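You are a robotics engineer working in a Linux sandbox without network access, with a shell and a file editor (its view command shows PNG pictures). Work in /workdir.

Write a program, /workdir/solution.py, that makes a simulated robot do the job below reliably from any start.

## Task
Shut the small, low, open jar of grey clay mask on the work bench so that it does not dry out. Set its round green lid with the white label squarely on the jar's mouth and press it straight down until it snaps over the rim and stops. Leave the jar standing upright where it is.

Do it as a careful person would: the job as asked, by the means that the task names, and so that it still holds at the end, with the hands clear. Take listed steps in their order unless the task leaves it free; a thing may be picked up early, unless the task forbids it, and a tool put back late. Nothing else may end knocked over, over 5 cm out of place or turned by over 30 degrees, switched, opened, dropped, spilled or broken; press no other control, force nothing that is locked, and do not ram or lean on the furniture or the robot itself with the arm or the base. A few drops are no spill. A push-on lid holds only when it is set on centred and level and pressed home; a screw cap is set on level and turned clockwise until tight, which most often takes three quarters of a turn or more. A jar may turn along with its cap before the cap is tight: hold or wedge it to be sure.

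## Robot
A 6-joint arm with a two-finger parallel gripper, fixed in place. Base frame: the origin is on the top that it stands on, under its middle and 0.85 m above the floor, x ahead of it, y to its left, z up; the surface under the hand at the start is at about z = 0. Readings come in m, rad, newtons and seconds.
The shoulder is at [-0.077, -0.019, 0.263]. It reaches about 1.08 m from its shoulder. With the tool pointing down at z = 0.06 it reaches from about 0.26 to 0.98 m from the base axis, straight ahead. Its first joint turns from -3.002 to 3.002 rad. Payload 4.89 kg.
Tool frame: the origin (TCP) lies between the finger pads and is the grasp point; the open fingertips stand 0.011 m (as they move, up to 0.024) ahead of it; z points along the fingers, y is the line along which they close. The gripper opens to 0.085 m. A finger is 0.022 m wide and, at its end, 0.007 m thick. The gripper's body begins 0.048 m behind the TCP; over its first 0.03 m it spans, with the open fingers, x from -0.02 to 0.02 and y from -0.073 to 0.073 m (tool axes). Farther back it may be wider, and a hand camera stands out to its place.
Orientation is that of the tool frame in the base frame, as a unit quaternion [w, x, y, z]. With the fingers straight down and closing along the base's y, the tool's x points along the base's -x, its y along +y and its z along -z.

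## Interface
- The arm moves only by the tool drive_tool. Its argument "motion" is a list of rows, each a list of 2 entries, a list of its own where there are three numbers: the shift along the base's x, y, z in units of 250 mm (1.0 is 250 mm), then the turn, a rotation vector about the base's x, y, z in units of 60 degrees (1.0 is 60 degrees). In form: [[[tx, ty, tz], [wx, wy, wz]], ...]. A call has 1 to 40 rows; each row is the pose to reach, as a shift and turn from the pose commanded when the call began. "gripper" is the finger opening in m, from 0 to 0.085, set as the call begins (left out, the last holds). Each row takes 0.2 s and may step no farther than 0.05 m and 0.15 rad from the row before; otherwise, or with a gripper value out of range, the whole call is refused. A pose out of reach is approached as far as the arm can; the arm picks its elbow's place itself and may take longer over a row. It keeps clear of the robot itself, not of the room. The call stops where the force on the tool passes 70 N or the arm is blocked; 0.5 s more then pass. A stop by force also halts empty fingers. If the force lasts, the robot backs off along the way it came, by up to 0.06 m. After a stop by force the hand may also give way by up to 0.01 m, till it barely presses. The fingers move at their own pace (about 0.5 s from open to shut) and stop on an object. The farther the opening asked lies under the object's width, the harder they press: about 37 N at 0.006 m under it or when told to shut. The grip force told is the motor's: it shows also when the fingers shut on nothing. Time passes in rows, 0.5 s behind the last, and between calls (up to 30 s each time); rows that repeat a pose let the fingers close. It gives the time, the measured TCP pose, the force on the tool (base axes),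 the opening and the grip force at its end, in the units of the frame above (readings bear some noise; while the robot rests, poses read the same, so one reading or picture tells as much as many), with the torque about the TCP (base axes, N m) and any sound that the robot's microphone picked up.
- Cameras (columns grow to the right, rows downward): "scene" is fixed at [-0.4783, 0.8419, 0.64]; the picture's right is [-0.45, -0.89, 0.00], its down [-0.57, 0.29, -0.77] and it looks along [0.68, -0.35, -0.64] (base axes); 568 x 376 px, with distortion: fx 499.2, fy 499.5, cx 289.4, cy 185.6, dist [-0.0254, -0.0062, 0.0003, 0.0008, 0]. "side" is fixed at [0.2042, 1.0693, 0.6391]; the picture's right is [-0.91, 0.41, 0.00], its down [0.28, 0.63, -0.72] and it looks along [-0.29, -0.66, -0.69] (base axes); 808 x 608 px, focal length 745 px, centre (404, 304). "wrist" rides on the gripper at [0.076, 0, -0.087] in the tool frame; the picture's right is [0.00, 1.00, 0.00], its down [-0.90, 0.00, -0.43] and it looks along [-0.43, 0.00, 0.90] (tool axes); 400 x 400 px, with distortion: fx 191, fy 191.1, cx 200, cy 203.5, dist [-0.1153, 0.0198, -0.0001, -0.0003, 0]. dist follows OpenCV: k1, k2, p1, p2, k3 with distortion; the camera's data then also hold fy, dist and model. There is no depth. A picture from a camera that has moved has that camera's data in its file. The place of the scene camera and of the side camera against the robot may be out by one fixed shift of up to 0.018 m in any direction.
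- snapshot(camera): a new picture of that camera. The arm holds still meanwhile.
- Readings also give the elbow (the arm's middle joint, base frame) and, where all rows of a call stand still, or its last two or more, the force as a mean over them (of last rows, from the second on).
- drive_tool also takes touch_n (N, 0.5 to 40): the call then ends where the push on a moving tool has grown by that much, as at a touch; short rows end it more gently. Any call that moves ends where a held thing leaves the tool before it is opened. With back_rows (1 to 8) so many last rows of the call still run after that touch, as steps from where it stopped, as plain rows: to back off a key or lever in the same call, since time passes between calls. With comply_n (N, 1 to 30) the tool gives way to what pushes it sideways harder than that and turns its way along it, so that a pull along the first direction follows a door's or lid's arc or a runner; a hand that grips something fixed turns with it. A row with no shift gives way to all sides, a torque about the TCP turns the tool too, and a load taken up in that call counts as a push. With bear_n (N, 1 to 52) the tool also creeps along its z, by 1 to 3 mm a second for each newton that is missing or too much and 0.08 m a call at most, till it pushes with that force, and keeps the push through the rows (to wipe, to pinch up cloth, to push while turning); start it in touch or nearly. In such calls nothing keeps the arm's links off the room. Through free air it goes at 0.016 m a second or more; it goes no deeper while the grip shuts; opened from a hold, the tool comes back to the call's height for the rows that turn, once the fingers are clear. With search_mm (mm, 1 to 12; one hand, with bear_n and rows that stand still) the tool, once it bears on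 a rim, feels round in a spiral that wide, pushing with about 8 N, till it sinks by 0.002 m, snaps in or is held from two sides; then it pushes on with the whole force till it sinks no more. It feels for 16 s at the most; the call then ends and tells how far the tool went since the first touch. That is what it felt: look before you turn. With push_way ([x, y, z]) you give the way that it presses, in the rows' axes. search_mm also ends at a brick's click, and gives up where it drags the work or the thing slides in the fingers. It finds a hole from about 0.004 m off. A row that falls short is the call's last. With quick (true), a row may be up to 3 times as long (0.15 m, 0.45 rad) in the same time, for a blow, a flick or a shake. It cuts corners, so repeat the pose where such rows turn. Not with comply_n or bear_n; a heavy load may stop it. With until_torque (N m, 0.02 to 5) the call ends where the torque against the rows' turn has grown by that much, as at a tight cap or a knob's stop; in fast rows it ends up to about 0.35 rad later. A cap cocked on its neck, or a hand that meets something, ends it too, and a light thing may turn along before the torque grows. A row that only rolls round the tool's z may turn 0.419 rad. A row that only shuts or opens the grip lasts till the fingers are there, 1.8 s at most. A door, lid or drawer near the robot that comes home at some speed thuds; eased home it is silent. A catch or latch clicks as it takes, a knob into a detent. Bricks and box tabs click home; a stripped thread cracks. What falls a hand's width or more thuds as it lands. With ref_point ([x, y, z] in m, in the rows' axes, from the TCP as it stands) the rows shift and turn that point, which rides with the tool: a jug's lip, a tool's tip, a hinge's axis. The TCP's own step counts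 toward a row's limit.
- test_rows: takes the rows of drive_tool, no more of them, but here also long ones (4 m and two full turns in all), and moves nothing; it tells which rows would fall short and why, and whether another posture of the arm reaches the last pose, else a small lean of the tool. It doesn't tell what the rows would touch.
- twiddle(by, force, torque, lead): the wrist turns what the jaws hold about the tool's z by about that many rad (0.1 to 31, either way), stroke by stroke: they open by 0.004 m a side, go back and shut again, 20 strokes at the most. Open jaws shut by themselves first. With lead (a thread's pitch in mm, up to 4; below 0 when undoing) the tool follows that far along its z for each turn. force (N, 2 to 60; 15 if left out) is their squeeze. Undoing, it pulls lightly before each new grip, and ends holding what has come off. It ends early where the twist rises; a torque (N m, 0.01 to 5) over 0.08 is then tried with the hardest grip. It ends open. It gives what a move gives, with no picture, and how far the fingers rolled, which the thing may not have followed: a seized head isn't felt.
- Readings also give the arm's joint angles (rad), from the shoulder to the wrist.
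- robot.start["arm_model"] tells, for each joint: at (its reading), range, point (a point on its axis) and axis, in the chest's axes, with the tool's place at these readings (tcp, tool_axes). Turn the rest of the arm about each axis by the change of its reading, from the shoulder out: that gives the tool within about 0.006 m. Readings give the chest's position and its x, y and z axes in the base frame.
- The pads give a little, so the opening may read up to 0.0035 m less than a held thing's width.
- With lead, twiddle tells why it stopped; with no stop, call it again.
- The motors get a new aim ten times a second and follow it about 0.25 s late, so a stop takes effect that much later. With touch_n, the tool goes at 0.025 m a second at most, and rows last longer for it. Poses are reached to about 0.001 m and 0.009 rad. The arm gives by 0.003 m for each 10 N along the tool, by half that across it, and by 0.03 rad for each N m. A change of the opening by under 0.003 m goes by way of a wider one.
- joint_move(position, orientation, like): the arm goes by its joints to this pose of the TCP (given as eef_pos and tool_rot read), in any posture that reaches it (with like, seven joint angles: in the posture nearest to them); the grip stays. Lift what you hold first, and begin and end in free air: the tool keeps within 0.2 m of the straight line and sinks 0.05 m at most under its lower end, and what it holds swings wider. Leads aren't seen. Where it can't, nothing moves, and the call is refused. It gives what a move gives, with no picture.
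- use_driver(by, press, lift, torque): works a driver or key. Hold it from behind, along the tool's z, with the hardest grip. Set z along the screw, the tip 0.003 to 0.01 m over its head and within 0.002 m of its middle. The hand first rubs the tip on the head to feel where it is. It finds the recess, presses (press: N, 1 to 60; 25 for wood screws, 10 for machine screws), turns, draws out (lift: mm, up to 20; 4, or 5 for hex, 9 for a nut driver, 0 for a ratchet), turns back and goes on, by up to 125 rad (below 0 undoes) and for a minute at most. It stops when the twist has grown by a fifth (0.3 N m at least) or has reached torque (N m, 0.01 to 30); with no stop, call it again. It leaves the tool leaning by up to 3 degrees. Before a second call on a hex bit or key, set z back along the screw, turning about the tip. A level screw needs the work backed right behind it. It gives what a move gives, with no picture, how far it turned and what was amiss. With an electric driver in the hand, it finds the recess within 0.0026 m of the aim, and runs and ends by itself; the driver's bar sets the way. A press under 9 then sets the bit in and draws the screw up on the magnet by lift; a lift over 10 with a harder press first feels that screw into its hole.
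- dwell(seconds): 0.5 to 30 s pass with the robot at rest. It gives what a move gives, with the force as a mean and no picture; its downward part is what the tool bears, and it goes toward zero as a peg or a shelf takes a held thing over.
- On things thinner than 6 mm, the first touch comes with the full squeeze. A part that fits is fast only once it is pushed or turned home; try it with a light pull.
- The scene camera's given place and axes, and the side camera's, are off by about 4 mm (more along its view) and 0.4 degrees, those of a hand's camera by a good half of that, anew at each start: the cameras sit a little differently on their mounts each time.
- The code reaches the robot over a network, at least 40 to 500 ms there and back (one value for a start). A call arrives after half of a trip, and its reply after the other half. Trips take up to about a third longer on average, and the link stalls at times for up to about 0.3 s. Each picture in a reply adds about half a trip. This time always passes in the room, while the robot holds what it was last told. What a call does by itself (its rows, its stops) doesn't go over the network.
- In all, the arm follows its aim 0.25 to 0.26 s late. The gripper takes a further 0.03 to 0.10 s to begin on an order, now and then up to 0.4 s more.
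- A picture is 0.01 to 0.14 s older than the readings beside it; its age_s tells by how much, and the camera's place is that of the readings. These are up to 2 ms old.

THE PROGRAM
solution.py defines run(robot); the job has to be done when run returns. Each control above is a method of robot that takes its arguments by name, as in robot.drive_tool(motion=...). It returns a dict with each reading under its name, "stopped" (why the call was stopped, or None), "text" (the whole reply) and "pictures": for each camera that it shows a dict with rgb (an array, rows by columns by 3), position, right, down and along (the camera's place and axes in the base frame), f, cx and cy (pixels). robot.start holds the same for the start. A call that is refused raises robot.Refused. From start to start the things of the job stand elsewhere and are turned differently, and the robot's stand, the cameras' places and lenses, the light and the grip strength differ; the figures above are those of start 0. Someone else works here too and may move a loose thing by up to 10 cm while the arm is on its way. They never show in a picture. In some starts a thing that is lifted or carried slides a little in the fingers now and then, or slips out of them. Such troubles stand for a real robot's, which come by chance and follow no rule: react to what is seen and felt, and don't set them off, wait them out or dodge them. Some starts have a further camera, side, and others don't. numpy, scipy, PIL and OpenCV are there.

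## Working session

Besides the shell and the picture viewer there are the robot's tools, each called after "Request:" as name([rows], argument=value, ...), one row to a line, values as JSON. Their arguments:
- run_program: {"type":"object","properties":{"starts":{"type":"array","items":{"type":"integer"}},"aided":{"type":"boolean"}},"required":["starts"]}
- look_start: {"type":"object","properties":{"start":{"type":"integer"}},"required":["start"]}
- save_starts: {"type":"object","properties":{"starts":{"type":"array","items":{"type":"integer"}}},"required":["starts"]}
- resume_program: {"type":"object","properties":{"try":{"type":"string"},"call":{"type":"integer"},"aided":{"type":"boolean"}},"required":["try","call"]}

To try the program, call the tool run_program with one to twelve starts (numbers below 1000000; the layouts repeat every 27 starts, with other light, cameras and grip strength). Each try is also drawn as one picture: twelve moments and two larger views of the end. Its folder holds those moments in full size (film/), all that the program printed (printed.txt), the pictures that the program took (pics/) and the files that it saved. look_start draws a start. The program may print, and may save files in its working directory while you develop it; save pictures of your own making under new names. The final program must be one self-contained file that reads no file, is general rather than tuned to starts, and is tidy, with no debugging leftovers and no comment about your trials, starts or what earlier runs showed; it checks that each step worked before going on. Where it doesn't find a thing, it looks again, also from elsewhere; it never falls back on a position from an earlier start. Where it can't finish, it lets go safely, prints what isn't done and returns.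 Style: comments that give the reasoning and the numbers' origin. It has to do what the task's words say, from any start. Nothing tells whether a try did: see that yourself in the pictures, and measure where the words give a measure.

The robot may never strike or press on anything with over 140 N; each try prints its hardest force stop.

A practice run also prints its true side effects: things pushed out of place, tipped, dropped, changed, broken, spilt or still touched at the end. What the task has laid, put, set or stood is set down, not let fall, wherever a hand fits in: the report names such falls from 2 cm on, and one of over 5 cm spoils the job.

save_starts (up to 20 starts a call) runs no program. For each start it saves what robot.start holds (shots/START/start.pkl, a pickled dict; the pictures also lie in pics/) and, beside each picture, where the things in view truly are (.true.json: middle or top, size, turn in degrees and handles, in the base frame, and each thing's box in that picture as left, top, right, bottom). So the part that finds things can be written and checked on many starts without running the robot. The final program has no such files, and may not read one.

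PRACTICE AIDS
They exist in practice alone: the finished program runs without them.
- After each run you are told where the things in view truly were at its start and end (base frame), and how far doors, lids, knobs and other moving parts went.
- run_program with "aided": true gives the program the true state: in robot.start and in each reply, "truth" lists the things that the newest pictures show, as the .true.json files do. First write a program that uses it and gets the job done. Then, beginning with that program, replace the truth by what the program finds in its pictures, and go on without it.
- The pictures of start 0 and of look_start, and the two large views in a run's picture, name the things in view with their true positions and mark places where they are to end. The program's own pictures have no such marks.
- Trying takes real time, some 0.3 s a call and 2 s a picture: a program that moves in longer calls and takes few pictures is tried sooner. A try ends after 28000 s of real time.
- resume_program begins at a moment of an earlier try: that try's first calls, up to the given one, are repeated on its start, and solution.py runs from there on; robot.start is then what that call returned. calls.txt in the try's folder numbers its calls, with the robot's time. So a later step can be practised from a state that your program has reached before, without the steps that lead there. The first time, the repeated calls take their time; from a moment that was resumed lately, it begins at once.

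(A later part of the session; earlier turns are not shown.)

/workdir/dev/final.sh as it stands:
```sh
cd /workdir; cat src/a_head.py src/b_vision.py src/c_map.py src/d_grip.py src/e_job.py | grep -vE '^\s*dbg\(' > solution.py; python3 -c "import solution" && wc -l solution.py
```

```bash
cd /workdir && cat src/b_vision.py; cat dev/ed.py dev/summ.sh dev/mk.sh dev/drop.py dev/fakemove.py
```

```text
# ---------------------------------------------------------------- pictures

class View:
    """A picture with its camera."""

    def __init__(self, picture, on_hand):
        self.rgb = picture["rgb"].astype(np.float32)
        self.on_hand = on_hand
        self.position = np.array(picture["position"], float)
        # The axes come rounded, so make them square again.
        u, _, vt = np.linalg.svd([picture[k] for k in ("right", "down", "along")])
        self.axes = u @ vt
        self.matrix = np.array([[picture["f"], 0, picture["cx"]],
                                [0, picture.get("fy", picture["f"]), picture["cy"]],
                                [0, 0, 1.0]])
        self.dist = np.array(picture.get("dist", np.zeros(5)), float)

    def moved(self, shift):
        """The same picture, with the camera shifted along its own axes."""
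        view = copy.copy(self)
        view.position = self.position + shift @ self.axes
        return view

    def project(self, points):
        """Pixels of points; those behind or far beside the camera land outside."""
        local = (points - self.position) @ self.axes.T
        x, y = np.moveaxis(local[..., :2] / np.maximum(local[..., 2:], 1e-3), -1, 0)
        r2 = x * x + y * y
        k1, k2, p1, p2, k3 = self.dist
        gain = 1 + r2 * (k1 + r2 * (k2 + r2 * k3))
        bent = np.stack([x * gain + 2 * p1 * x * y + p2 * (r2 + 2 * x * x),
                         y * gain + 2 * p2 * x * y + p1 * (r2 + 2 * y * y)], -1)
        pixels = bent * self.matrix.diagonal()[:2] + self.matrix[:2, 2]
        return np.where((r2 < 3.0)[..., None], pixels, -99.0)

    def colours(self, points, smooth=cv2.INTER_LINEAR):
        """Colours seen at a 2-d array of points; black outside the picture."""
        pixels = self.project(points).astype(np.float32)
        return np.maximum(cv2.remap(self.rgb, pixels, None, smooth), 0)

    def rays(self, pixels):
        """The directions, in base axes, in which pixels look."""
        flat = cv2.undistortPointsIter(
            pixels.reshape(-1, 1, 2).astype(float), self.matrix, self.dist, None, None,
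            (cv2.TERM_CRITERIA_COUNT, 30, 0))[:, 0]
        return np.c_[flat, np.ones(len(flat))] @ self.axes


# The outline of an open finger's pad as the hand camera sees it, in tool axes,
# and the way out of the pad from each of the four edges.
PAD_OUTLINE = np.array([(0.011, 0.0491, -0.0025), (0.011, 0.0491, 0.0083), (0.011, 0.0426, 0.0083),
                        (-0.011, 0.0426, 0.0083), (-0.011, 0.0426, -0.0225)])
PAD_OUTWARD = np.array([(0, 1, 0), (0.6, 0, 0.8), (0, -1, 0), (0, -1, 0)])


def mount_error(views, place, axes):
    """How far the hand camera sits from its given place, in its own axes.

    The dark fingers stand still in all views, so they are what stays dark among
    each pixel's brightest values. The tool's place and axes are those of the last view.
    """
    view = copy.copy(views[-1])
    view.rgb = np.log(np.sort([other.rgb for other in views], 0)[-3] + 20)
    edges = np.linspace(PAD_OUTLINE[:-1], PAD_OUTLINE[1:], 12)[2:-2]

    def brightness(shift, outward):
        pad = (edges + outward * PAD_OUTWARD).reshape(-1, 3)
        both = place + np.array([pad, pad * [1, -1, 1]]) @ axes.T
        return view.moved(shift).colours(both, cv2.INTER_CUBIC).mean()

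    error = np.zeros(3)
    for width in (0.003, 0.0015, 0.0008, 0.0004):
        shifts = error + np.mgrid[-4:5, -4:5, -4:5].reshape(3, -1).T * width * 0.7
        error = max(shifts, key=lambda shift: brightness(shift, width) - brightness(shift, -width))
    return error


def greenness(colours):
    """0 for grey, teal or yellow; 1 for the lid, even where glare leaves its G
    only a fifth over its R and B."""
    red, green, blue = np.moveaxis(np.log(colours + 5), -1, 0)
    return np.clip((green - np.maximum(red, blue) - 0.4 * abs(red - blue) - 0.07) / 0.1, 0, 1)


CELL = 0.004    # of the plan views; about two pixels at the cameras' range


def plan_view(view, height, centre, reach):
    """The picture laid on a level plane, and the place of each of its cells."""
    steps = np.arange(-reach, reach, CELL)
    x, y = np.meshgrid(centre[0] + steps, centre[1] + steps)
    places = np.stack([x, y, np.full_like(x, height)], -1)
    return view.colours(places), places[..., :2]


def ring_mean(image, inner, outer, sector=0, sectors=1):
    """For each cell of a plan view, the mean over a ring (or a sector) round it."""
    half = int(outer / CELL) + 1
    y, x = np.mgrid[-half:half + 1, -half:half + 1] * CELL
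    part = np.floor((np.arctan2(y, x) / (2 * np.pi) % 1) * sectors)
    kernel = (np.hypot(x, y) >= inner) & (np.hypot(x, y) <= outer) & (part == sector)
    return cv2.filter2D(image, -1, (kernel / kernel.sum()).astype(np.float32))


def lid_scores(colours):
    """Near 1 where a green ring of the lid's size has no green in or round it."""
    green = greenness(colours)
    stray = np.maximum(ring_mean(green, 0.042, 0.054), ring_mean(green, 0, 0.016))
    return ring_mean(green, 0.025, 0.035) - stray


def green_scores(colours):
    """Over 0.5 where a green patch, at least as large as the lid edge on, lies alone."""
    green = greenness(colours)
    within, around = ring_mean(green, 0, LID_RADIUS), ring_mean(green, 0.06, 0.075)
    return np.sqrt(np.maximum(1.5 * within - 6 * around, 0))


def jar_scores(colours):
    """Near 1 where an even disc has the clay's tint against all sides round it.

    Differences of log colour ratios depend neither on shade nor on colour cast.
    """
    log = np.log(colours + 5)
    tint = log[..., [0, 2]] - log[..., [1]]

    def alike(difference):
        return np.exp(-0.5 * ((difference / np.float32([0.02, 0.035])) ** 2).sum(-1))

    middle = ring_mean(tint, 0, 0.016)
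    outside = np.mean([alike(middle - ring_mean(tint, 0.037, 0.049, k, 8) - CLAY_TINT)
                       for k in range(8)], 0)
    inside = np.mean([alike(middle - ring_mean(tint, 0.012, 0.024, k, 8))
                      for k in range(8)], 0)
    return outside * inside ** 2


def find(scores_of, height, views, centre=(0.0, 0.0), reach=1.05, ruled_out=()):
    """The (x, y) at that height on which the views agree best, or None."""
    sightings = []
    for view in views:
        colours, places = plan_view(view, height, centre, reach)
        scores = scores_of(colours)
        scores[np.linalg.norm(places - centre, axis=-1) > reach] = 0
        for place in ruled_out:
            scores[np.linalg.norm(places - place, axis=-1) < 0.06] = 0
        best = np.unravel_index(scores.argmax(), scores.shape)
        if scores[best] > 0.45:     # about half of the thing shows
            near = np.linalg.norm(places - places[best], axis=-1) < 0.02
            weights = np.maximum(scores[near] - 0.7 * scores[best], 0)
            # A fixed camera's place may be out by 0.02, the hand's by 0.003.
            sightings.append((*np.average(places[near], 0, weights), scores[best],
                              1.0 if view.on_hand else 0.03))
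    if not sightings:
        return None
    sightings = np.array(sightings)
    places, scores, trust = sightings[:, :2], sightings[:, 2], sightings[:, 3]
    agree = np.linalg.norm(places[:, None] - places, axis=-1) < 0.035
    group = agree[(agree @ scores ** 2).argmax()]
    return np.average(places[group], 0, (scores * trust)[group])


def spokes(centre, normal, radii, count):
    """Points (count x radii x 3) on the spokes of a wheel."""
    first = np.cross(normal, [0.0, 1.0, 0.0] if abs(normal[1]) < 0.9 else UP)
    first /= np.linalg.norm(first)
    angles = np.linspace(0, 2 * np.pi, count, endpoint=False)[:, None]
    ways = np.cos(angles) * first + np.sin(angles) * np.cross(normal, first)
    return centre + ways[:, None] * radii[:, None]


def fit_label(view, centre, normal=UP):
    """The label's middle and normal from its outline, or None if it isn't there.

    The guess must lie within the label. The distance follows from the label's
    known size and the tilt from its ellipse. Seen square on, the ellipse says
    little, so the guessed tilt weighs in like one outline point that is 0.0001
    off for each degree.
    """
    radii = np.arange(0.008, 0.038, 0.0001)
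    expected = normal[:2] / normal[2]
    for _ in range(4):
        points = spokes(centre, normal, radii, 90)
        colours = view.colours(points, cv2.INTER_CUBIC)
        # The edge is the steep fall of R + B that has 4 mm of green behind it;
        # the print on the label is too thin for that.
        fall = -ndimage.gaussian_filter1d(colours[..., 0] + colours[..., 2], 4, order=1)
        behind = ndimage.minimum_filter1d(np.roll(greenness(colours), -35, 1), 40)
        steep = fall * (behind > 0.5)
        steep[:, -55:] = 0
        found = steep.max(1) > max(1.0, 0.3 * np.median(steep.max(1)))
        if found.sum() < 55:
            return None
        rays = view.rays(view.project(points[found, steep.argmax(1)[found]]))

        def misses(guess):
            way = np.append(guess[3:], 1.0)
            along = (guess[:3] - view.position) @ way / (rays @ way)
            hits = view.position + rays * along[:, None]
            return np.r_[np.linalg.norm(hits - guess[:3], axis=1) - LABEL_RADIUS,
                         0.006 * (guess[3:] - expected)]

        fit = least_squares(misses, [*centre, *normal[:2] / normal[2]], loss="cauchy",
                            f_scale=0.0003, x_scale=[0.001] * 3 + [0.03] * 2)
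        centre = fit.x[:3]
        normal = np.append(fit.x[3:], 1.0) / np.hypot(1.0, np.hypot(*fit.x[3:]))
    return (centre, normal) if (abs(fit.fun) < 0.0005).sum() >= 50 else None


def touching_planes(view, guess):
    """Outward normals of planes through the camera that touch the green patch at the guess."""
    green = greenness(cv2.resize(view.rgb, None, fx=2, fy=2)) > 0.5
    patches = ndimage.label(ndimage.binary_opening(green))[0]
    y, x = np.nonzero(patches)
    if len(x) == 0:
        return np.zeros((0, 3))
    rays = view.rays(np.c_[x, y] / 2 - 0.25)
    rays /= np.linalg.norm(rays, axis=1, keepdims=True)
    near = np.linalg.norm(np.cross(guess - view.position, rays), axis=1) < 0.05
    # Glare may cut the patch in pieces, so all large ones count.
    sizes = np.bincount(patches[y, x], near)
    rays = rays[sizes[patches[y, x]] > max(0.2 * sizes.max(), 100)]
    if len(rays) == 0:
        return rays
    middle = rays.mean(0) / np.linalg.norm(rays.mean(0))
    ways = spokes(np.zeros(3), middle, np.ones(1), 24)[:, 0]
    planes = ways - ((rays @ ways.T) / (rays @ middle)[:, None]).max(0)[:, None] * middle
    return planes / np.linalg.norm(planes, axis=1, keepdims=True)


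def fit_disc(views, guess):
    """The middle and the label's normal of a lid that lies any way, from its outline
    in views from different places; None if the green patch has not the lid's shape."""
    planes = [touching_planes(view, guess) for view in views]
    if sum(len(some) > 0 for some in planes) < 2:
        return None
    offsets = np.concatenate([some @ view.position for some, view in zip(planes, views)])
    planes = np.concatenate(planes)

    def misses(lid):
        length = np.linalg.norm(lid[3:])
        cosine = np.minimum(abs(planes @ lid[3:]) / length, 1)
        extent = LID_RADIUS * np.sqrt(1 - cosine ** 2) + LID_HEIGHT / 2 * cosine
        return np.append(planes @ lid[:3] + extent - offsets, 0.01 * (length - 1))

    # An outline fits a lean to either side, so start from leans all round.
    fit = min((least_squares(misses, [*guess, *normal], loss="soft_l1", f_scale=0.0005,
                             x_scale=[0.001] * 3 + [0.03] * 3)
               for normal in spokes(0.7 * UP, UP, np.array([0.3, 1.0]), 6).reshape(-1, 3)),
              key=lambda fit: fit.cost)
    middle, normal = fit.x[:3], fit.x[3:] / np.linalg.norm(fit.x[3:])
    dbg("  disc", len(views), middle.round(4), normal.round(2), (np.percentile(abs(fit.fun), [50, 75, 90]) * 1000).round(2))
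    if np.percentile(abs(fit.fun), 75) > 0.0015:
        return None
    # The face that is seen most squarely tells the side: the inside is all green.
    view = max(views, key=lambda view: abs((view.position - middle) @ normal))
    normal *= np.sign((view.position - middle) @ normal)
    inside = greenness(view.colours(spokes(middle, normal, np.array([0.004, 0.008]), 12))).mean()
    return middle, normal if inside < 0.6 else -normal


def fit_rim(view, guess, reach):
    """The (x, y) of the jar's rim, which shows as a thin bright ring, or None if
    there is none within reach of the guess."""
    radii = JAR_RADIUS + np.arange(-0.004, 0.004, 0.0002)

    def ridges(centres, count):
        points = spokes(np.zeros(3), UP, radii, count) + np.c_[
            centres, np.full(len(centres), JAR_HEIGHT)][:, None, None]
        colours = view.colours(points.reshape(len(centres), -1, 3), cv2.INTER_CUBIC)
        bright = np.log(colours.mean(-1) + 10).reshape(points.shape[:-1])
        ridge = -ndimage.gaussian_filter1d(bright, 3, order=2, mode="nearest")
        return points[..., 14:-14, :2], ridge[..., 14:-14]

    # Capping the ridge's strength makes a whole faint ring beat a short glint.
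    steps = np.arange(-reach, reach + 0.0005, 0.001)
    centres = guess + np.stack(np.meshgrid(steps, steps), -1)
    scores = [np.minimum(ridges(line, 36)[1].max(-1), 0.004).sum(1) for line in centres]
    centre = centres.reshape(-1, 2)[np.argmax(scores)]
    for _ in range(2):
        points, ridge = (values[0] for values in ridges(centre[None], 120))
        found = ridge.max(1) > 0.002
        if found.sum() < 60:
            return None
        tops = points[found, ridge.argmax(1)[found]]
        fit = least_squares(lambda c: np.linalg.norm(tops - c[:2], axis=1) - c[2],
                            [*centre, JAR_RADIUS], loss="cauchy", f_scale=0.0002)
        centre = fit.x[:2]
    dbg("  rim r %.1f n %d" % (fit.x[2] * 1000, (abs(fit.fun) < 0.0004).sum()))
    return centre if (abs(fit.fun) < 0.0004).sum() >= 70 else None


class Ed:
    def __init__(s,name): s.p=f'/workdir/src/{name}.py'; s.s=open(s.p).read()
    def rep(s,x,y):
        assert x in s.s, x
        s.s=s.s.replace(x,y); return s
    def between(s,x,y,new):
        a=s.s.index(x); b=s.s.index(y,a) if y else len(s.s)
        s.s=s.s[:a]+new+s.s[b:]; return s
    def save(s): open(s.p,'w').write(s.s)
for d in "$@"; do echo "== $d: $(grep -E 'disc|odd|DROP|tilt|touch|lever|push|top|#|Trouble|elsewhere|Not done|Error' $d/dbg.txt | sed -E 's/ +/ /g; s/tilt ([-0-9.]+) .*/tilt \1/; s/(top [0-9.]+) \[.*\]/\1/; s/stopped in row [0-9]+: //; s/; the commanded.*//' | cut -c1-90 | tr '\n' '|')"; done
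cd /workdir; cat src/a_head.py src/b_vision.py src/c_map.py src/d_grip.py src/e_job.py "$@" > solution.py; python3 -c "import solution" && wc -l solution.py
_go = Job.go_to_jar
_N = [0]
def _go2(s):
    rng = np.random.default_rng(int(abs(REC.start['eef_pos'][0]) * 1e4) + _N[0])
    if _N[0] >= 1: return _go(s)
    _N[0] += 1
    low, look = s.approach_jar()
    s.fly(look)
    way = np.append(s.spot[:2] - s.jars[-1], 0); way /= np.linalg.norm(way)
    d = rng.uniform(0.028, 0.035)
    goal = s.arm.pose; goal[:2] = low[:2]; goal[2] = low[2] + HOVER; goal[:3] += way * d
    s.arm.move(goal)
    s.arm.holding = False
    s.arm.drive([STILL] * 5, gripper=0.085)
    r = REC.snapshot(camera='scene')
    t = [t for t in r['truth'] if t['name'] == 'lid' and t['centre'][2] < 0.3]
    print('DROP %.3f' % d, [(np.round(np.array(x['centre']) - [*s.jars[-1], 0], 3), x['tilt']) for x in t])
    raise Trouble('dropped')
Job.go_to_jar = _go2
_drive = Arm.drive
def _drive2(s, rows, **o):
    _drive(s, rows, **o)
    names = [x.name for x in traceback.extract_stack()]
    if 'turn_label_up' in names and (s.holding or 'close_on' in names[-3:]) and 'fly' not in names:
        r = REC.snapshot(camera='scene')
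        t = [t for t in r['truth'] if t['name'] == 'lid' and t['centre'][2] < 0.3]
        dbg('  odd-step', names[-3:-1], s.place.round(3), s.reading['opening'], s.reading['finger_force'], s.reading['contact_force'], [(np.round(x['centre'], 3), x['tilt']) for x in t])
Arm.drive = _drive2
_sv = Job.survey
_M = [0]
def _sv2(s):
    v = _sv(s)
    if _M[0]: return v
    _M[0] = 1
    rng = np.random.default_rng(int(abs(REC.start['eef_pos'][0]) * 1e4))
    for name in ('lid', 'jar'):
        for _ in range(200):
            a = rng.uniform(0, 2 * np.pi); d = rng.uniform(0.05, 0.10) * np.array([np.cos(a), np.sin(a)])
            lids, jars = list(s.lids), list(s.jars)
            if name == 'lid': lids.append(lids[-1] + [*d, 0])
            else: jars.append(jars[-1] + d)
            p = (lids if name == 'lid' else jars)[-1][:2]
            if p[0] < -0.06: continue
            tall = s.points[s.points[:, 2] > 0.06]
            if (np.linalg.norm(tall[:, :2] - p, axis=1) < 0.10).sum() > 30: continue
            if np.linalg.norm(lids[-1][:2] - jars[-1]) < 0.12: continue
            s.lids, s.jars = lids, jars
            print('FAKE', name, d.round(3)); break
    s.redraw_map()
    return v
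Job.survey = _sv2
```

```bash
cd /workdir && sh dev/final.sh && awk 'length>100' solution.py | wc -l && grep -n "dbg\|truth\|open(" solution.py; md5sum solution.py; cp solution.py dev/final_v2.py; rm -rf dev/src_v2; cp -r src dev/src_v2
```

```text
1358 solution.py
0
fb8eb53e9ee738f76db45851436abab0  solution.py
```

Request:
run_program(starts=[8100,8101,8102,8103,8104,8105,8106,8107,8108,8109,8110,8111])

```text
start 8100: the program ran to its end; ended at 136 s after 71 calls; force stops 0; side effects: none; picture: runs/035_start8100/film.png
truly, at the start (base frame, m): clay mask jar middle [0.04, 0.659, 0.025], turned -40.0 degrees; open refill pouch middle [0.25, 0.57, 0.126], turned 82.0 degrees; spray nozzle middle [0.24, 0.752, 0.27], turned to 90.0 degrees (shut 0.0, open 90.0); trigger middle [0.24, 0.767, 0.238], turned to -0.0 degrees (shut 0.0, open 19.0); measuring jug middle [0.29, 0.38, 0.073], turned -120.0 degrees; spray head middle [0.24, 0.8, 0.149], turned -90.0 degrees; spray bottle middle [0.24, 0.8, 0.119], turned -90.0 degrees
truly, at the end (base frame, m): clay mask jar middle [0.04, 0.66, 0.025], turned -40.0 degrees; lid middle [0.04, 0.66, 0.048], turned -92.0 degrees; spray nozzle middle [0.24, 0.752, 0.27], turned to 90.0 degrees (shut 0.0, open 90.0); trigger middle [0.24, 0.767, 0.238], turned to -0.0 degrees (shut 0.0, open 19.0); spray head middle [0.24, 0.8, 0.149], turned -90.0 degrees; open refill pouch middle [0.25, 0.57, 0.126], turned 82.0 degrees; spray bottle middle [0.24, 0.8, 0.119], turned -90.0 degrees; middle bench drawer middle [0.071, 0.63, -0.138], slid to 0.0 (shut 0.0, open 0.34); measuring jug middle [0.29, 0.38, 0.073], turned -120.0 degrees; scouring sponge middle [0.21, 1.0, 0.015]; oil vial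 middle [0.42, 0.746, 0.029], turned -90.0 degrees
truly, parts that move: spray nozzle turns from 0 (shut) to 90 (open) degrees: 90 at the start, 90 to 90 on the way, 90 at the end; trigger turns from 0 (shut) to 19 (open) degrees: -0 at the start, -0 to -0 on the way, -0 at the end; shower gel bottle flip lid turns from 0 (shut) to 150 (open) degrees: -0 at the start, -0 to -0 on the way, -0 at the end; junior shampoo bottle flip lid turns from 0 (shut) to 150 (open) degrees: -0 at the start, -0 to -0 on the way, -0 at the end; middle bench drawer slides from 0 (shut) to 340 (open) mm: 0 at the start, 0 to 0 on the way, 0 at the end
The jar is shut.

start 8101: the program ran to its end; ended at 124 s after 76 calls; force stops 0; side effects: none; picture: runs/035_start8101/film.png
truly, at the start (base frame, m): clay mask jar middle [0.339, 0.807, 0.025], turned -21.0 degrees; open refill pouch middle [0.25, 0.62, 0.126], turned 82.0 degrees; measuring jug middle [0.29, 0.43, 0.073], turned -120.0 degrees; spray nozzle middle [0.24, 0.802, 0.27], turned to 90.0 degrees (shut 0.0, open 90.0); trigger middle [0.24, 0.816, 0.238], turned to -0.0 degrees (shut 0.0, open 19.0); spray head middle [0.24, 0.849, 0.149], turned -90.0 degrees; plastic tumbler middle [0.47, 0.57, 0.046], turned -90.0 degrees; bottle brush middle [0.175, 0.1, 0.032], turned -88.0 degrees; spray bottle middle [0.24, 0.85, 0.119], turned -90.0 degrees
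truly, at the end (base frame, m): clay mask jar middle [0.34, 0.81, 0.025], turned -21.0 degrees; lid middle [0.34, 0.81, 0.048], turned -87.0 degrees; spray bottle middle [0.24, 0.85, 0.119], turned -90.0 degrees; trigger middle [0.24, 0.816, 0.238], turned to -0.0 degrees (shut 0.0, open 19.0); spray head middle [0.24, 0.849, 0.149], turned -90.0 degrees; funnel middle [0.4, 0.97, 0.063], turned -90.0 degrees; open refill pouch middle [0.25, 0.62, 0.126], turned 82.0 degrees; plastic tumbler middle [0.47, 0.57, 0.046], turned -90.0 degrees; scouring sponge middle [0.21, 1.05, 0.015]; soap dish middle [0.53, 1.07, 0.012], turned -90.0 degrees; measuring jug middle [0.29, 0.43, 0.073], turned -120.0 degrees; bar of soap middle [0.36, 1.21, 0.015], turned -75.0 degrees
truly, parts that move: spray nozzle turns from 0 (shut) to 90 (open) degrees: 90 at the start, 90 to 90 on the way, 90 at the end; trigger turns from 0 (shut) to 19 (open) degrees: -0 at the start, -0 to -0 on the way, -0 at the end; shower gel bottle flip lid turns from 0 (shut) to 150 (open) degrees: -0 at the start, -0 to -0 on the way, -0 at the end
The jar is shut.

start 8102: the program ran to its end; ended at 113 s after 70 calls; force stops 0; side effects: none; picture: runs/035_start8102/film.png
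truly, at the start (base frame, m): clay mask jar middle [0.142, 0.624, 0.025], turned 42.0 degrees; measuring jug middle [0.29, 0.33, 0.073], turned -120.0 degrees; open refill pouch middle [0.25, 0.52, 0.126], turned 82.0 degrees; plastic tumbler middle [0.47, 0.47, 0.046], turned -90.0 degrees; spray nozzle middle [0.24, 0.702, 0.27], turned to 90.0 degrees (shut 0.0, open 90.0); vial cap middle [0.331, 0.65, 0.054], turned -90.0 degrees; trigger middle [0.24, 0.717, 0.238], turned to -0.0 degrees (shut 0.0, open 19.0); washing up bowl middle [0.4, 0.0, 0.075], turned -90.0 degrees; oil vial middle [0.331, 0.65, 0.029], turned -90.0 degrees; spray head middle [0.24, 0.75, 0.149], turned -90.0 degrees; bottle brush middle [0.175, 0.0, 0.032], turned -88.0 degrees
truly, at the end (base frame, m): clay mask jar middle [0.142, 0.626, 0.025], turned 42.0 degrees; spray nozzle middle [0.24, 0.702, 0.27], turned to 90.0 degrees (shut 0.0, open 90.0); trigger middle [0.24, 0.717, 0.238], turned to -0.0 degrees (shut 0.0, open 19.0); spray head middle [0.24, 0.75, 0.149], turned -90.0 degrees; lid middle [0.142, 0.626, 0.048], turned -100.0 degrees; spray bottle middle [0.24, 0.75, 0.119], turned -90.0 degrees; open refill pouch middle [0.25, 0.52, 0.126], turned 82.0 degrees; vial cap middle [0.331, 0.65, 0.054], turned -90.0 degrees; oil vial middle [0.331, 0.65, 0.029], turned -90.0 degrees; scouring sponge middle [0.21, 0.95, 0.015]; middle bench drawer middle [0.071, 0.58, -0.138], slid to 0.0 (shut 0.0, open 0.34); funnel middle [0.4, 0.87, 0.063], turned -90.0 degrees; measuring jug middle [0.29, 0.33, 0.073], turned -120.0 degrees; plastic tumbler middle [0.47, 0.47, 0.046], turned -90.0 degrees
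truly, parts that move: spray nozzle turns from 0 (shut) to 90 (open) degrees: 90 at the start, 90 to 90 on the way, 90 at the end; trigger turns from 0 (shut) to 19 (open) degrees: -0 at the start, -0 to -0 on the way, -0 at the end; shower gel bottle flip lid turns from 0 (shut) to 150 (open) degrees: -0 at the start, -0 to -0 on the way, -0 at the end; junior shampoo bottle flip lid turns from 0 (shut) to 150 (open) degrees: -0 at the start, -0 to -0 on the way, -0 at the end; middle bench drawer slides from 0 (shut) to 340 (open) mm: 0 at the start, 0 to 0 on the way, 0 at the end
The jar is shut.

start 8103: the program ran to its end; ended at 150 s after 97 calls; force stops 0; side effects: none; picture: runs/035_start8103/film.png
truly, at the start (base frame, m): clay mask jar middle [0.109, 0.501, 0.025], turned 65.0 degrees; spray nozzle middle [0.24, 0.752, 0.27], turned to 90.0 degrees (shut 0.0, open 90.0); trigger middle [0.24, 0.766, 0.238], turned to -0.0 degrees (shut 0.0, open 19.0); spray head middle [0.24, 0.799, 0.149], turned -90.0 degrees; open refill pouch middle [0.25, 0.57, 0.126], turned 82.0 degrees; spray bottle middle [0.24, 0.8, 0.119], turned -90.0 degrees; measuring jug middle [0.29, 0.38, 0.073], turned -120.0 degrees; lid middle [0.02, 0.82, 0.005], turned -90.0 degrees; vial cap middle [0.42, 0.662, 0.054], turned -90.0 degrees; oil vial middle [0.42, 0.662, 0.029], turned -90.0 degrees
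truly, at the end (base frame, m): clay mask jar middle [0.109, 0.502, 0.025], turned 65.0 degrees; lid middle [0.109, 0.502, 0.048], turned -81.0 degrees; open refill pouch middle [0.25, 0.57, 0.126], turned 82.0 degrees; measuring jug middle [0.29, 0.38, 0.073], turned -120.0 degrees; spray nozzle middle [0.24, 0.752, 0.27], turned to 90.0 degrees (shut 0.0, open 90.0); trigger middle [0.24, 0.766, 0.238], turned to -0.0 degrees (shut 0.0, open 19.0); spray head middle [0.24, 0.799, 0.149], turned -90.0 degrees; spray bottle middle [0.24, 0.8, 0.119], turned -90.0 degrees; vial cap middle [0.42, 0.662, 0.054], turned -90.0 degrees; plastic tumbler middle [0.47, 0.52, 0.046], turned -90.0 degrees; oil vial middle [0.42, 0.662, 0.029], turned -90.0 degrees
truly, parts that move: spray nozzle turns from 0 (shut) to 90 (open) degrees: 90 at the start, 90 to 90 on the way, 90 at the end; trigger turns from 0 (shut) to 19 (open) degrees: -0 at the start, -0 to -0 on the way, -0 at the end; shower gel bottle flip lid turns from 0 (shut) to 150 (open) degrees: -0 at the start, -0 to -0 on the way, -0 at the end; junior shampoo bottle flip lid turns from 0 (shut) to 150 (open) degrees: -0 at the start, -0 to -0 on the way, -0 at the end
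The jar is shut.

start 8104: the program ran to its end; ended at 109 s after 71 calls; force stops 0; side effects: none; picture: runs/035_start8104/film.png
truly, at the start (base frame, m): clay mask jar middle [-0.009, 0.555, 0.025], turned -155.0 degrees; open refill pouch middle [0.25, 0.62, 0.126], turned 82.0 degrees; spray nozzle middle [0.24, 0.802, 0.27], turned to 90.0 degrees (shut 0.0, open 90.0); lid middle [0.02, 0.87, 0.005], turned -90.0 degrees; trigger middle [0.24, 0.816, 0.238], turned to -0.0 degrees (shut 0.0, open 19.0)
truly, at the end (base frame, m): clay mask jar middle [-0.01, 0.556, 0.025], turned -155.0 degrees; lid middle [-0.01, 0.556, 0.048], turned -94.0 degrees; open refill pouch middle [0.25, 0.62, 0.126], turned 82.0 degrees; spray nozzle middle [0.24, 0.802, 0.27], turned to 90.0 degrees (shut 0.0, open 90.0); measuring jug middle [0.29, 0.43, 0.073], turned -120.0 degrees; spray head middle [0.24, 0.849, 0.149], turned -90.0 degrees; middle bench drawer middle [0.072, 0.68, -0.138], slid to 0.0 (shut 0.0, open 0.34); spray bottle middle [0.24, 0.85, 0.119], turned -90.0 degrees
truly, parts that move: spray nozzle turns from 0 (shut) to 90 (open) degrees: 90 at the start, 90 to 90 on the way, 90 at the end; trigger turns from 0 (shut) to 19 (open) degrees: -0 at the start, -0 to -0 on the way, -0 at the end; middle bench drawer slides from 0 (shut) to 340 (open) mm: 0 at the start, 0 to 0 on the way, 0 at the end; left bench drawer slides from 0 (shut) to 340 (open) mm: 0 at the start, 0 to 0 on the way, 0 at the end
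The jar is shut.

start 8105: the program ran to its end; ended at 109 s after 70 calls; force stops 0; side effects: none; picture: runs/035_start8105/film.png
truly, at the start (base frame, m): clay mask jar middle [0.048, 0.501, 0.025], turned -177.0 degrees
truly, at the end (base frame, m): clay mask jar middle [0.048, 0.502, 0.025], turned -177.0 degrees; lid middle [0.048, 0.502, 0.048], turned -90.0 degrees; open refill pouch middle [0.25, 0.57, 0.126], turned 82.0 degrees; spray nozzle middle [0.24, 0.752, 0.27], turned to 90.0 degrees (shut 0.0, open 90.0); measuring jug middle [0.29, 0.38, 0.073], turned -120.0 degrees; trigger middle [0.24, 0.766, 0.238], turned to -0.0 degrees (shut 0.0, open 19.0); spray head middle [0.24, 0.799, 0.149], turned -90.0 degrees; spray bottle middle [0.24, 0.8, 0.119], turned -90.0 degrees; middle bench drawer middle [0.072, 0.63, -0.138], slid to 0.0 (shut 0.0, open 0.34); vial cap middle [0.369, 0.7, 0.054], turned -90.0 degrees
truly, parts that move: spray nozzle turns from 0 (shut) to 90 (open) degrees: 90 at the start, 90 to 90 on the way, 90 at the end; trigger turns from 0 (shut) to 19 (open) degrees: -0 at the start, -0 to -0 on the way, -0 at the end; shower gel bottle flip lid turns from 0 (shut) to 150 (open) degrees: -0 at the start, -0 to -0 on the way, -0 at the end; junior shampoo bottle flip lid turns from 0 (shut) to 150 (open) degrees: -0 at the start, -0 to -0 on the way, -0 at the end; middle bench drawer slides from 0 (shut) to 340 (open) mm: 0 at the start, 0 to 0 on the way, 0 at the end; left bench drawer slides from 0 (shut) to 340 (open) mm: 0 at the start, 0 to 0 on the way, 0 at the end; right bench drawer slides from 0 (shut) to 340 (open) mm: 0 at the start, 0 to 0 on the way, 0 at the end
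The jar is shut.

start 8106: the program ran to its end; ended at 102 s after 70 calls; force stops 0; side effects: none; picture: runs/035_start8106/film.png
truly, at the start (base frame, m): clay mask jar middle [0.118, 0.579, 0.025], turned 123.0 degrees; open refill pouch middle [0.25, 0.57, 0.126], turned 82.0 degrees; spray nozzle middle [0.24, 0.752, 0.27], turned to 90.0 degrees (shut 0.0, open 90.0); trigger middle [0.24, 0.766, 0.238], turned to -0.0 degrees (shut 0.0, open 19.0); spray head middle [0.24, 0.799, 0.149], turned -90.0 degrees
truly, at the end (base frame, m): clay mask jar middle [0.119, 0.581, 0.025], turned 123.0 degrees; lid middle [0.119, 0.581, 0.048], turned -91.0 degrees; open refill pouch middle [0.25, 0.57, 0.126], turned 82.0 degrees; spray nozzle middle [0.24, 0.752, 0.27], turned to 90.0 degrees (shut 0.0, open 90.0); trigger middle [0.24, 0.766, 0.238], turned to -0.0 degrees (shut 0.0, open 19.0); spray head middle [0.24, 0.799, 0.149], turned -90.0 degrees; spray bottle middle [0.24, 0.8, 0.119], turned -90.0 degrees; measuring jug middle [0.29, 0.38, 0.073], turned -120.0 degrees; plastic tumbler middle [0.47, 0.52, 0.046], turned -90.0 degrees
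truly, parts that move: spray nozzle turns from 0 (shut) to 90 (open) degrees: 90 at the start, 90 to 90 on the way, 90 at the end; trigger turns from 0 (shut) to 19 (open) degrees: -0 at the start, -0 to -0 on the way, -0 at the end; shower gel bottle flip lid turns from 0 (shut) to 150 (open) degrees: -0 at the start, -0 to -0 on the way, -0 at the end; junior shampoo bottle flip lid turns from 0 (shut) to 150 (open) degrees: -0 at the start, -0 to -0 on the way, -0 at the end
The jar is shut.

start 8107: the program ran to its end; ended at 107 s after 71 calls; force stops 0; side effects: none; picture: runs/035_start8107/film.png
truly, at the start (base frame, m): clay mask jar middle [0.752, 0.051, 0.025], turned -52.0 degrees; lid middle [0.62, -0.02, 0.005], turned 180.0 degrees; spray nozzle middle [0.552, -0.24, 0.27], turned to 90.0 degrees (shut 0.0, open 90.0); trigger middle [0.566, -0.24, 0.238], turned to -0.0 degrees (shut 0.0, open 19.0); spray head middle [0.599, -0.24, 0.149], turned 180.0 degrees; spray bottle middle [0.6, -0.24, 0.119], turned 180.0 degrees; open refill pouch middle [0.37, -0.25, 0.126], turned -8.0 degrees; middle bench drawer middle [0.43, -0.072, -0.138], slid to 0.0 (shut 0.0, open 0.34)
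truly, at the end (base frame, m): clay mask jar middle [0.753, 0.051, 0.025], turned -51.0 degrees; lid middle [0.753, 0.051, 0.048], turned 171.0 degrees; spray head middle [0.599, -0.24, 0.149], turned 180.0 degrees; scouring sponge middle [0.8, -0.21, 0.015]; trigger middle [0.566, -0.24, 0.238], turned to -0.0 degrees (shut 0.0, open 19.0); spray nozzle middle [0.552, -0.24, 0.27], turned to 90.0 degrees (shut 0.0, open 90.0); spray bottle middle [0.6, -0.24, 0.119], turned 180.0 degrees; left bench drawer middle [0.957, -0.072, -0.138], slid to 0.0 (shut 0.0, open 0.34)
truly, parts that move: spray nozzle turns from 0 (shut) to 90 (open) degrees: 90 at the start, 90 to 90 on the way, 90 at the end; trigger turns from 0 (shut) to 19 (open) degrees: -0 at the start, -0 to -0 on the way, -0 at the end; middle bench drawer slides from 0 (shut) to 340 (open) mm: 0 at the start, 0 to 0 on the way, 0 at the end; left bench drawer slides from 0 (shut) to 340 (open) mm: 0 at the start, 0 to 0 on the way, 0 at the end
The jar is shut.

start 8108: the program ran to its end; ended at 102 s after 69 calls; force stops 0; side effects: none; picture: runs/035_start8108/film.png
truly, at the start (base frame, m): clay mask jar middle [0.128, 0.467, 0.025], turned 40.0 degrees; open refill pouch middle [0.25, 0.57, 0.126], turned 82.0 degrees; spray nozzle middle [0.24, 0.752, 0.27], turned to 90.0 degrees (shut 0.0, open 90.0); trigger middle [0.24, 0.766, 0.238], turned to -0.0 degrees (shut 0.0, open 19.0); measuring jug middle [0.29, 0.38, 0.073], turned -120.0 degrees; spray head middle [0.24, 0.799, 0.149], turned -90.0 degrees; lid middle [0.02, 0.82, 0.005], turned -90.0 degrees; spray bottle middle [0.24, 0.8, 0.119], turned -90.0 degrees; middle bench drawer middle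 [0.072, 0.63, -0.138], slid to 0.0 (shut 0.0, open 0.34)
truly, at the end (base frame, m): clay mask jar middle [0.128, 0.469, 0.025], turned 40.0 degrees; lid middle [0.128, 0.469, 0.048], turned -102.0 degrees; open refill pouch middle [0.25, 0.57, 0.126], turned 82.0 degrees; measuring jug middle [0.29, 0.38, 0.073], turned -120.0 degrees; spray nozzle middle [0.24, 0.752, 0.27], turned to 90.0 degrees (shut 0.0, open 90.0); trigger middle [0.24, 0.766, 0.238], turned to -0.0 degrees (shut 0.0, open 19.0); spray head middle [0.24, 0.799, 0.149], turned -90.0 degrees; spray bottle middle [0.24, 0.8, 0.119], turned -90.0 degrees; plastic tumbler middle [0.47, 0.52, 0.046], turned -90.0 degrees; middle bench drawer middle [0.072, 0.63, -0.138], slid to 0.0 (shut 0.0, open 0.34)
truly, parts that move: spray nozzle turns from 0 (shut) to 90 (open) degrees: 90 at the start, 90 to 90 on the way, 90 at the end; trigger turns from 0 (shut) to 19 (open) degrees: -0 at the start, -0 to -0 on the way, -0 at the end; middle bench drawer slides from 0 (shut) to 340 (open) mm: 0 at the start, 0 to 0 on the way, 0 at the end; shower gel bottle flip lid turns from 0 (shut) to 150 (open) degrees: -0 at the start, -0 to -0 on the way, -0 at the end; junior shampoo bottle flip lid turns from 0 (shut) to 150 (open) degrees: -0 at the start, -0 to -0 on the way, -0 at the end; left bench drawer slides from 0 (shut) to 340 (open) mm: 0 at the start, 0 to 0 on the way, 0 at the end; right bench drawer slides from 0 (shut) to 340 (open) mm: 0 at the start, 0 to 0 on the way, 0 at the end
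The jar is shut.

start 8109: the program ran to its end; ended at 120 s after 77 calls; force stops 0; side effects: none; picture: runs/035_start8109/film.png
truly, at the start (base frame, m): clay mask jar middle [0.371, 0.641, 0.025], turned -134.0 degrees; measuring jug middle [0.29, 0.33, 0.073], turned -120.0 degrees; washing up bowl middle [0.4, 0.0, 0.075], turned -90.0 degrees; open refill pouch middle [0.25, 0.52, 0.126], turned 82.0 degrees; bottle brush middle [0.175, 0.0, 0.032], turned -88.0 degrees; plastic tumbler middle [0.47, 0.47, 0.046], turned -90.0 degrees
truly, at the end (base frame, m): clay mask jar middle [0.371, 0.643, 0.025], turned -134.0 degrees; lid middle [0.371, 0.643, 0.048], turned -93.0 degrees; spray bottle middle [0.24, 0.75, 0.119], turned -90.0 degrees; open refill pouch middle [0.25, 0.52, 0.126], turned 82.0 degrees; vial cap middle [0.555, 0.65, 0.054], turned -90.0 degrees; oil vial middle [0.555, 0.65, 0.029], turned -90.0 degrees; plastic tumbler middle [0.47, 0.47, 0.046], turned -90.0 degrees; trigger middle [0.24, 0.716, 0.238], turned to -0.0 degrees (shut 0.0, open 19.0); spray nozzle middle [0.24, 0.702, 0.27], turned to 90.0 degrees (shut 0.0, open 90.0); spray head middle [0.24, 0.749, 0.149], turned -90.0 degrees; funnel middle [0.4, 0.87, 0.063], turned -90.0 degrees; measuring jug middle [0.29, 0.33, 0.073], turned -120.0 degrees; scouring sponge middle [0.21, 0.95, 0.015]; soap dish middle [0.53, 0.97, 0.012], turned -90.0 degrees
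truly, parts that move: spray nozzle turns from 0 (shut) to 90 (open) degrees: 90 at the start, 90 to 90 on the way, 90 at the end; trigger turns from 0 (shut) to 19 (open) degrees: -0 at the start, -0 to -0 on the way, -0 at the end; shower gel bottle flip lid turns from 0 (shut) to 150 (open) degrees: -0 at the start, -0 to -0 on the way, -0 at the end; junior shampoo bottle flip lid turns from 0 (shut) to 150 (open) degrees: -0 at the start, -0 to -0 on the way, -0 at the end
The jar is shut.

start 8110: the program ran to its end; ended at 188 s after 106 calls; force stops 0; side effects: none; picture: runs/035_start8110/film.png
truly, at the start (base frame, m): clay mask jar middle [0.379, 0.522, 0.025], turned 78.0 degrees; lid middle [0.02, 0.77, 0.005], turned -90.0 degrees; spray nozzle middle [0.24, 0.702, 0.27], turned to 90.0 degrees (shut 0.0, open 90.0)
truly, at the end (base frame, m): clay mask jar middle [0.38, 0.523, 0.025], turned 78.0 degrees; lid middle [0.38, 0.523, 0.048], turned -91.0 degrees; plastic tumbler middle [0.47, 0.47, 0.046], turned -90.0 degrees; open refill pouch middle [0.25, 0.52, 0.126], turned 82.0 degrees; measuring jug middle [0.29, 0.33, 0.073], turned -120.0 degrees; vial cap middle [0.557, 0.65, 0.054], turned -90.0 degrees; oil vial middle [0.557, 0.65, 0.029], turned -90.0 degrees; spray bottle middle [0.24, 0.75, 0.119], turned -90.0 degrees; trigger middle [0.24, 0.717, 0.238], turned to -0.0 degrees (shut 0.0, open 19.0); spray nozzle middle [0.24, 0.702, 0.27], turned to 90.0 degrees (shut 0.0, open 90.0); spray head middle [0.24, 0.75, 0.149], turned -90.0 degrees; funnel middle [0.4, 0.87, 0.063], turned -90.0 degrees; middle bench drawer middle [0.071, 0.58, -0.138], slid to 0.0 (shut 0.0, open 0.34)
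truly, parts that move: spray nozzle turns from 0 (shut) to 90 (open) degrees: 90 at the start, 90 to 90 on the way, 90 at the end; trigger turns from 0 (shut) to 19 (open) degrees: -0 at the start, -0 to -0 on the way, -0 at the end; shower gel bottle flip lid turns from 0 (shut) to 150 (open) degrees: -0 at the start, -0 to -0 on the way, -0 at the end; junior shampoo bottle flip lid turns from 0 (shut) to 150 (open) degrees: -0 at the start, -0 to -0 on the way, -0 at the end; middle bench drawer slides from 0 (shut) to 340 (open) mm: 0 at the start, 0 to 0 on the way, 0 at the end; left bench drawer slides from 0 (shut) to 340 (open) mm: 0 at the start, 0 to 0 on the way, 0 at the end
Trouble: the map shows no room for the hand at the lid or at the jar.
The jar is shut.

start 8111: the program ran to its end; ended at 125 s after 71 calls; force stops 0; side effects: none; picture: runs/035_start8111/film.png
truly, at the start (base frame, m): clay mask jar middle [0.107, 0.713, 0.025], turned -141.0 degrees; open refill pouch middle [0.25, 0.57, 0.126], turned 82.0 degrees; measuring jug middle [0.29, 0.38, 0.073], turned -120.0 degrees; spray nozzle middle [0.24, 0.752, 0.27], turned to 90.0 degrees (shut 0.0, open 90.0); trigger middle [0.24, 0.766, 0.238], turned to -0.0 degrees (shut 0.0, open 19.0); spray head middle [0.24, 0.799, 0.149], turned -90.0 degrees; spray bottle middle [0.24, 0.8, 0.119], turned -90.0 degrees; vial cap middle [0.42, 0.646, 0.054], turned -90.0 degrees; oil vial middle [0.42, 0.646, 0.029], turned -90.0 degrees; plastic tumbler middle [0.47, 0.52, 0.046], turned -90.0 degrees; middle bench drawer middle [0.072, 0.63, -0.138], slid to 0.0 (shut 0.0, open 0.34); lid middle [0.02, 0.82, 0.005], turned -90.0 degrees
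truly, at the end (base frame, m): clay mask jar middle [0.107, 0.714, 0.025], turned -141.0 degrees; spray nozzle middle [0.24, 0.752, 0.27], turned to 90.0 degrees (shut 0.0, open 90.0); trigger middle [0.24, 0.766, 0.238], turned to -0.0 degrees (shut 0.0, open 19.0); spray head middle [0.24, 0.799, 0.149], turned -90.0 degrees; lid middle [0.107, 0.714, 0.048], turned -113.0 degrees; spray bottle middle [0.24, 0.8, 0.119], turned -90.0 degrees; open refill pouch middle [0.25, 0.57, 0.126], turned 82.0 degrees; vial cap middle [0.42, 0.646, 0.054], turned -90.0 degrees; scouring sponge middle [0.21, 1.0, 0.015]; middle bench drawer middle [0.072, 0.63, -0.138], slid to 0.0 (shut 0.0, open 0.34); oil vial middle [0.42, 0.646, 0.029], turned -90.0 degrees; funnel middle [0.4, 0.92, 0.063], turned -90.0 degrees; measuring jug middle [0.29, 0.38, 0.073], turned -120.0 degrees
truly, parts that move: spray nozzle turns from 0 (shut) to 90 (open) degrees: 90 at the start, 90 to 90 on the way, 90 at the end; trigger turns from 0 (shut) to 19 (open) degrees: -0 at the start, -0 to -0 on the way, -0 at the end; middle bench drawer slides from 0 (shut) to 340 (open) mm: 0 at the start, 0 to 0 on the way, 0 at the end; shower gel bottle flip lid turns from 0 (shut) to 150 (open) degrees: -0 at the start, -0 to -0 on the way, -0 at the end; junior shampoo bottle flip lid turns from 0 (shut) to 150 (open) degrees: -0 at the start, -0 to -0 on the way, -0 at the end
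The jar is shut.
```

```bash
cd /workdir && ls runs/035_start8103 && cut -c1-170 runs/035_start8103/calls.txt | sed -n 34,100p
```

```text
calls.txt
film
film.png
pics
printed.txt
solution.py
34 47.8 s snapshot
35 61.4 s drive_tool
36 61.6 s snapshot
37 63.0 s drive_tool
38 63.2 s snapshot
39 64.8 s drive_tool
40 65.0 s snapshot
41 66.0 s drive_tool
42 68.2 s drive_tool
43 69.2 s drive_tool
44 71.0 s drive_tool
45 71.2 s snapshot
46 73.5 s drive_tool
47 78.8 s drive_tool
48 80.3 s drive_tool
49 80.5 s snapshot
50 82.8 s drive_tool
51 84.1 s drive_tool
52 84.3 s snapshot
53 85.5 s drive_tool
54 86.5 s drive_tool
55 87.4 s drive_tool
56 88.7 s drive_tool
57 91.4 s drive_tool
58 92.9 s drive_tool
59 95.3 s drive_tool
60 96.9 s drive_tool
61 97.1 s snapshot
62 99.4 s drive_tool
63 100.7 s drive_tool
64 100.9 s snapshot
65 102.1 s drive_tool
66 103.0 s drive_tool
67 104.2 s drive_tool
68 106.9 s drive_tool
69 108.5 s drive_tool
70 111.1 s drive_tool
71 112.6 s drive_tool
72 112.8 s snapshot
73 115.1 s drive_tool
74 116.4 s drive_tool
75 116.5 s snapshot
76 118.0 s drive_tool
77 118.2 s snapshot
78 119.4 s drive_tool
79 120.3 s drive_tool
80 121.2 s drive_tool
81 122.1 s drive_tool
82 123.3 s drive_tool
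83 126.0 s drive_tool
84 128.8 s drive_tool
85 131.3 s drive_tool
86 132.8 s drive_tool
87 134.0 s drive_tool
88 134.2 s snapshot
89 136.2 s drive_tool
90 137.3 s drive_tool
91 138.6 s drive_tool
92 141.4 s drive_tool
93 142.7 s drive_tool
94 143.9 s drive_tool
95 146.0 s drive_tool
96 146.2 s snapshot
97 149.6 s drive_tool
```

View /workdir/runs/035_start8110/film.png

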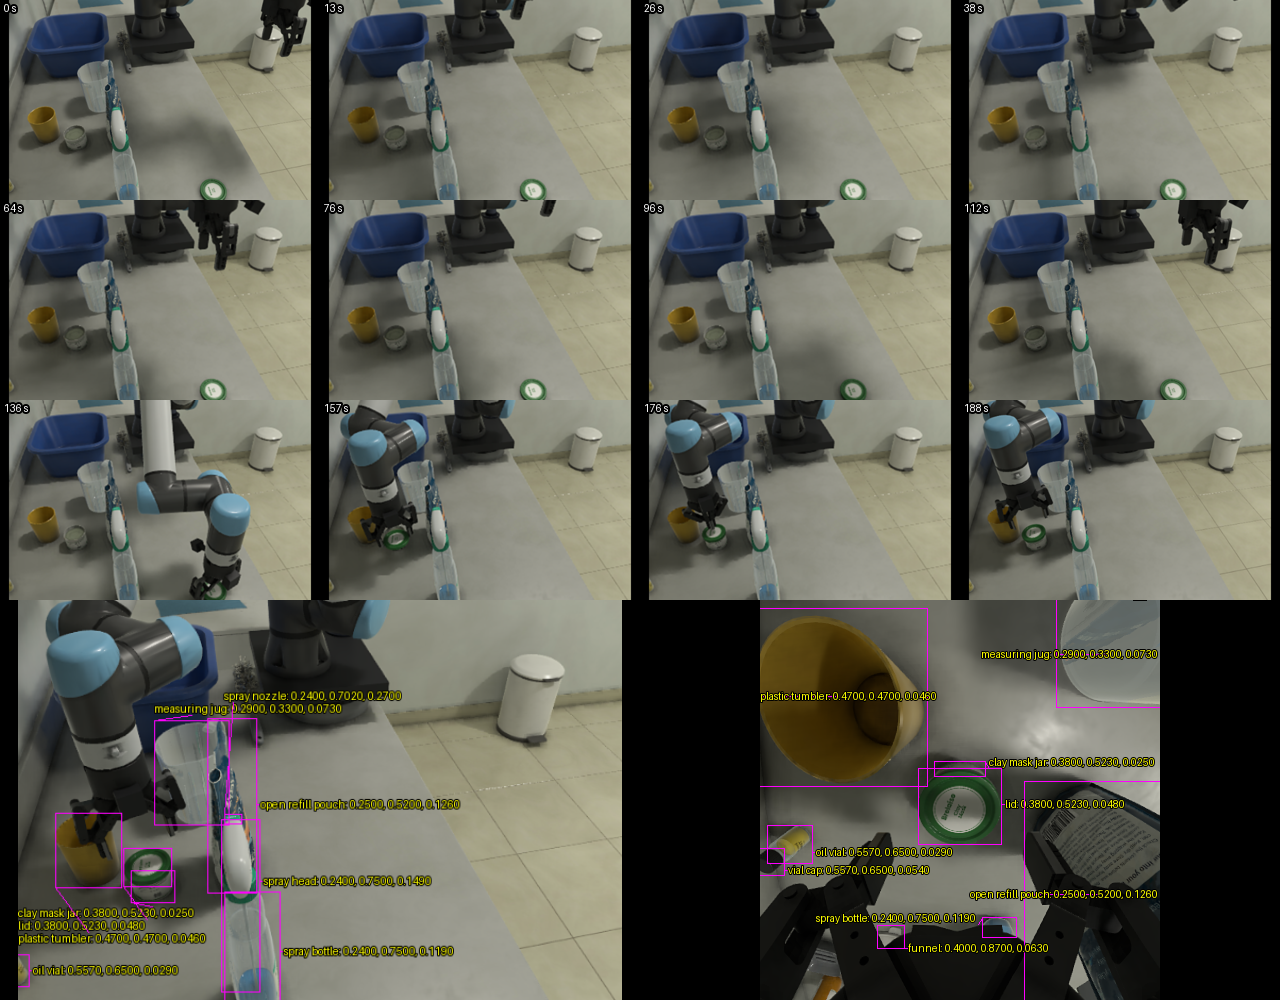

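```bash
cd /workdir && cat dev/footer.py && sh dev/mk.sh dev/footer.py
```

```text
# ---- development only
import pickle, traceback
class _Rec:
    def __init__(s, r):
        s._r = r; s.start = r.start; s.Refused = r.Refused; s.log = [dict(r.start)]
    def __getattr__(s, n):
        f = getattr(s._r, n)
        def g(**k):
            r = f(**k); e = dict(r); e['call'] = n; e['args'] = k
            e['stack'] = [x.name for x in traceback.extract_stack()[:-1]][-5:]
            if _JOB: e['state'] = (_JOB[0].arm.eye_error.copy(), _JOB[0].arm.bench, _JOB[0].jars[-1:], _JOB[0].lids[-1:], _JOB[0].held, _JOB[0].tilt)
            s.log.append(e)
            if r.get('heard') or (r.get('stopped') and 'changed by as much' not in r['stopped']): dbg('   #', len(s.log) - 1, r.get('heard'), r.get('stopped'))
            return r
        return g
_JOB = []
_DBG = []
def dbg(*a):
    _DBG.append('%3d ' % (len(REC.log) - 1) + ' '.join(map(str, a)))
_print = print
def print(*a):
    dbg(*a); _print(*a)
_init = Job.__init__
def _init2(s, r):
    _init(s, r); _JOB[:] = [s]
Job.__init__ = _init2
_run = run
def run(robot):
    global REC
    REC = r = _Rec(robot)
    try:
        _run(r)
    except Exception:
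        print(traceback.format_exc()[-500:])
    finally:
        open('dbg.txt', 'w').write('\n'.join(_DBG) + '\n')
        pickle.dump(r.log, open('log.pkl', 'wb'))
        if _JOB[0].points is not None: pickle.dump((_JOB[0].points.astype('f4'), _JOB[0].eye, _JOB[0].lids, _JOB[0].jars), open('cloud.pkl', 'wb'))
1411 solution.py
```

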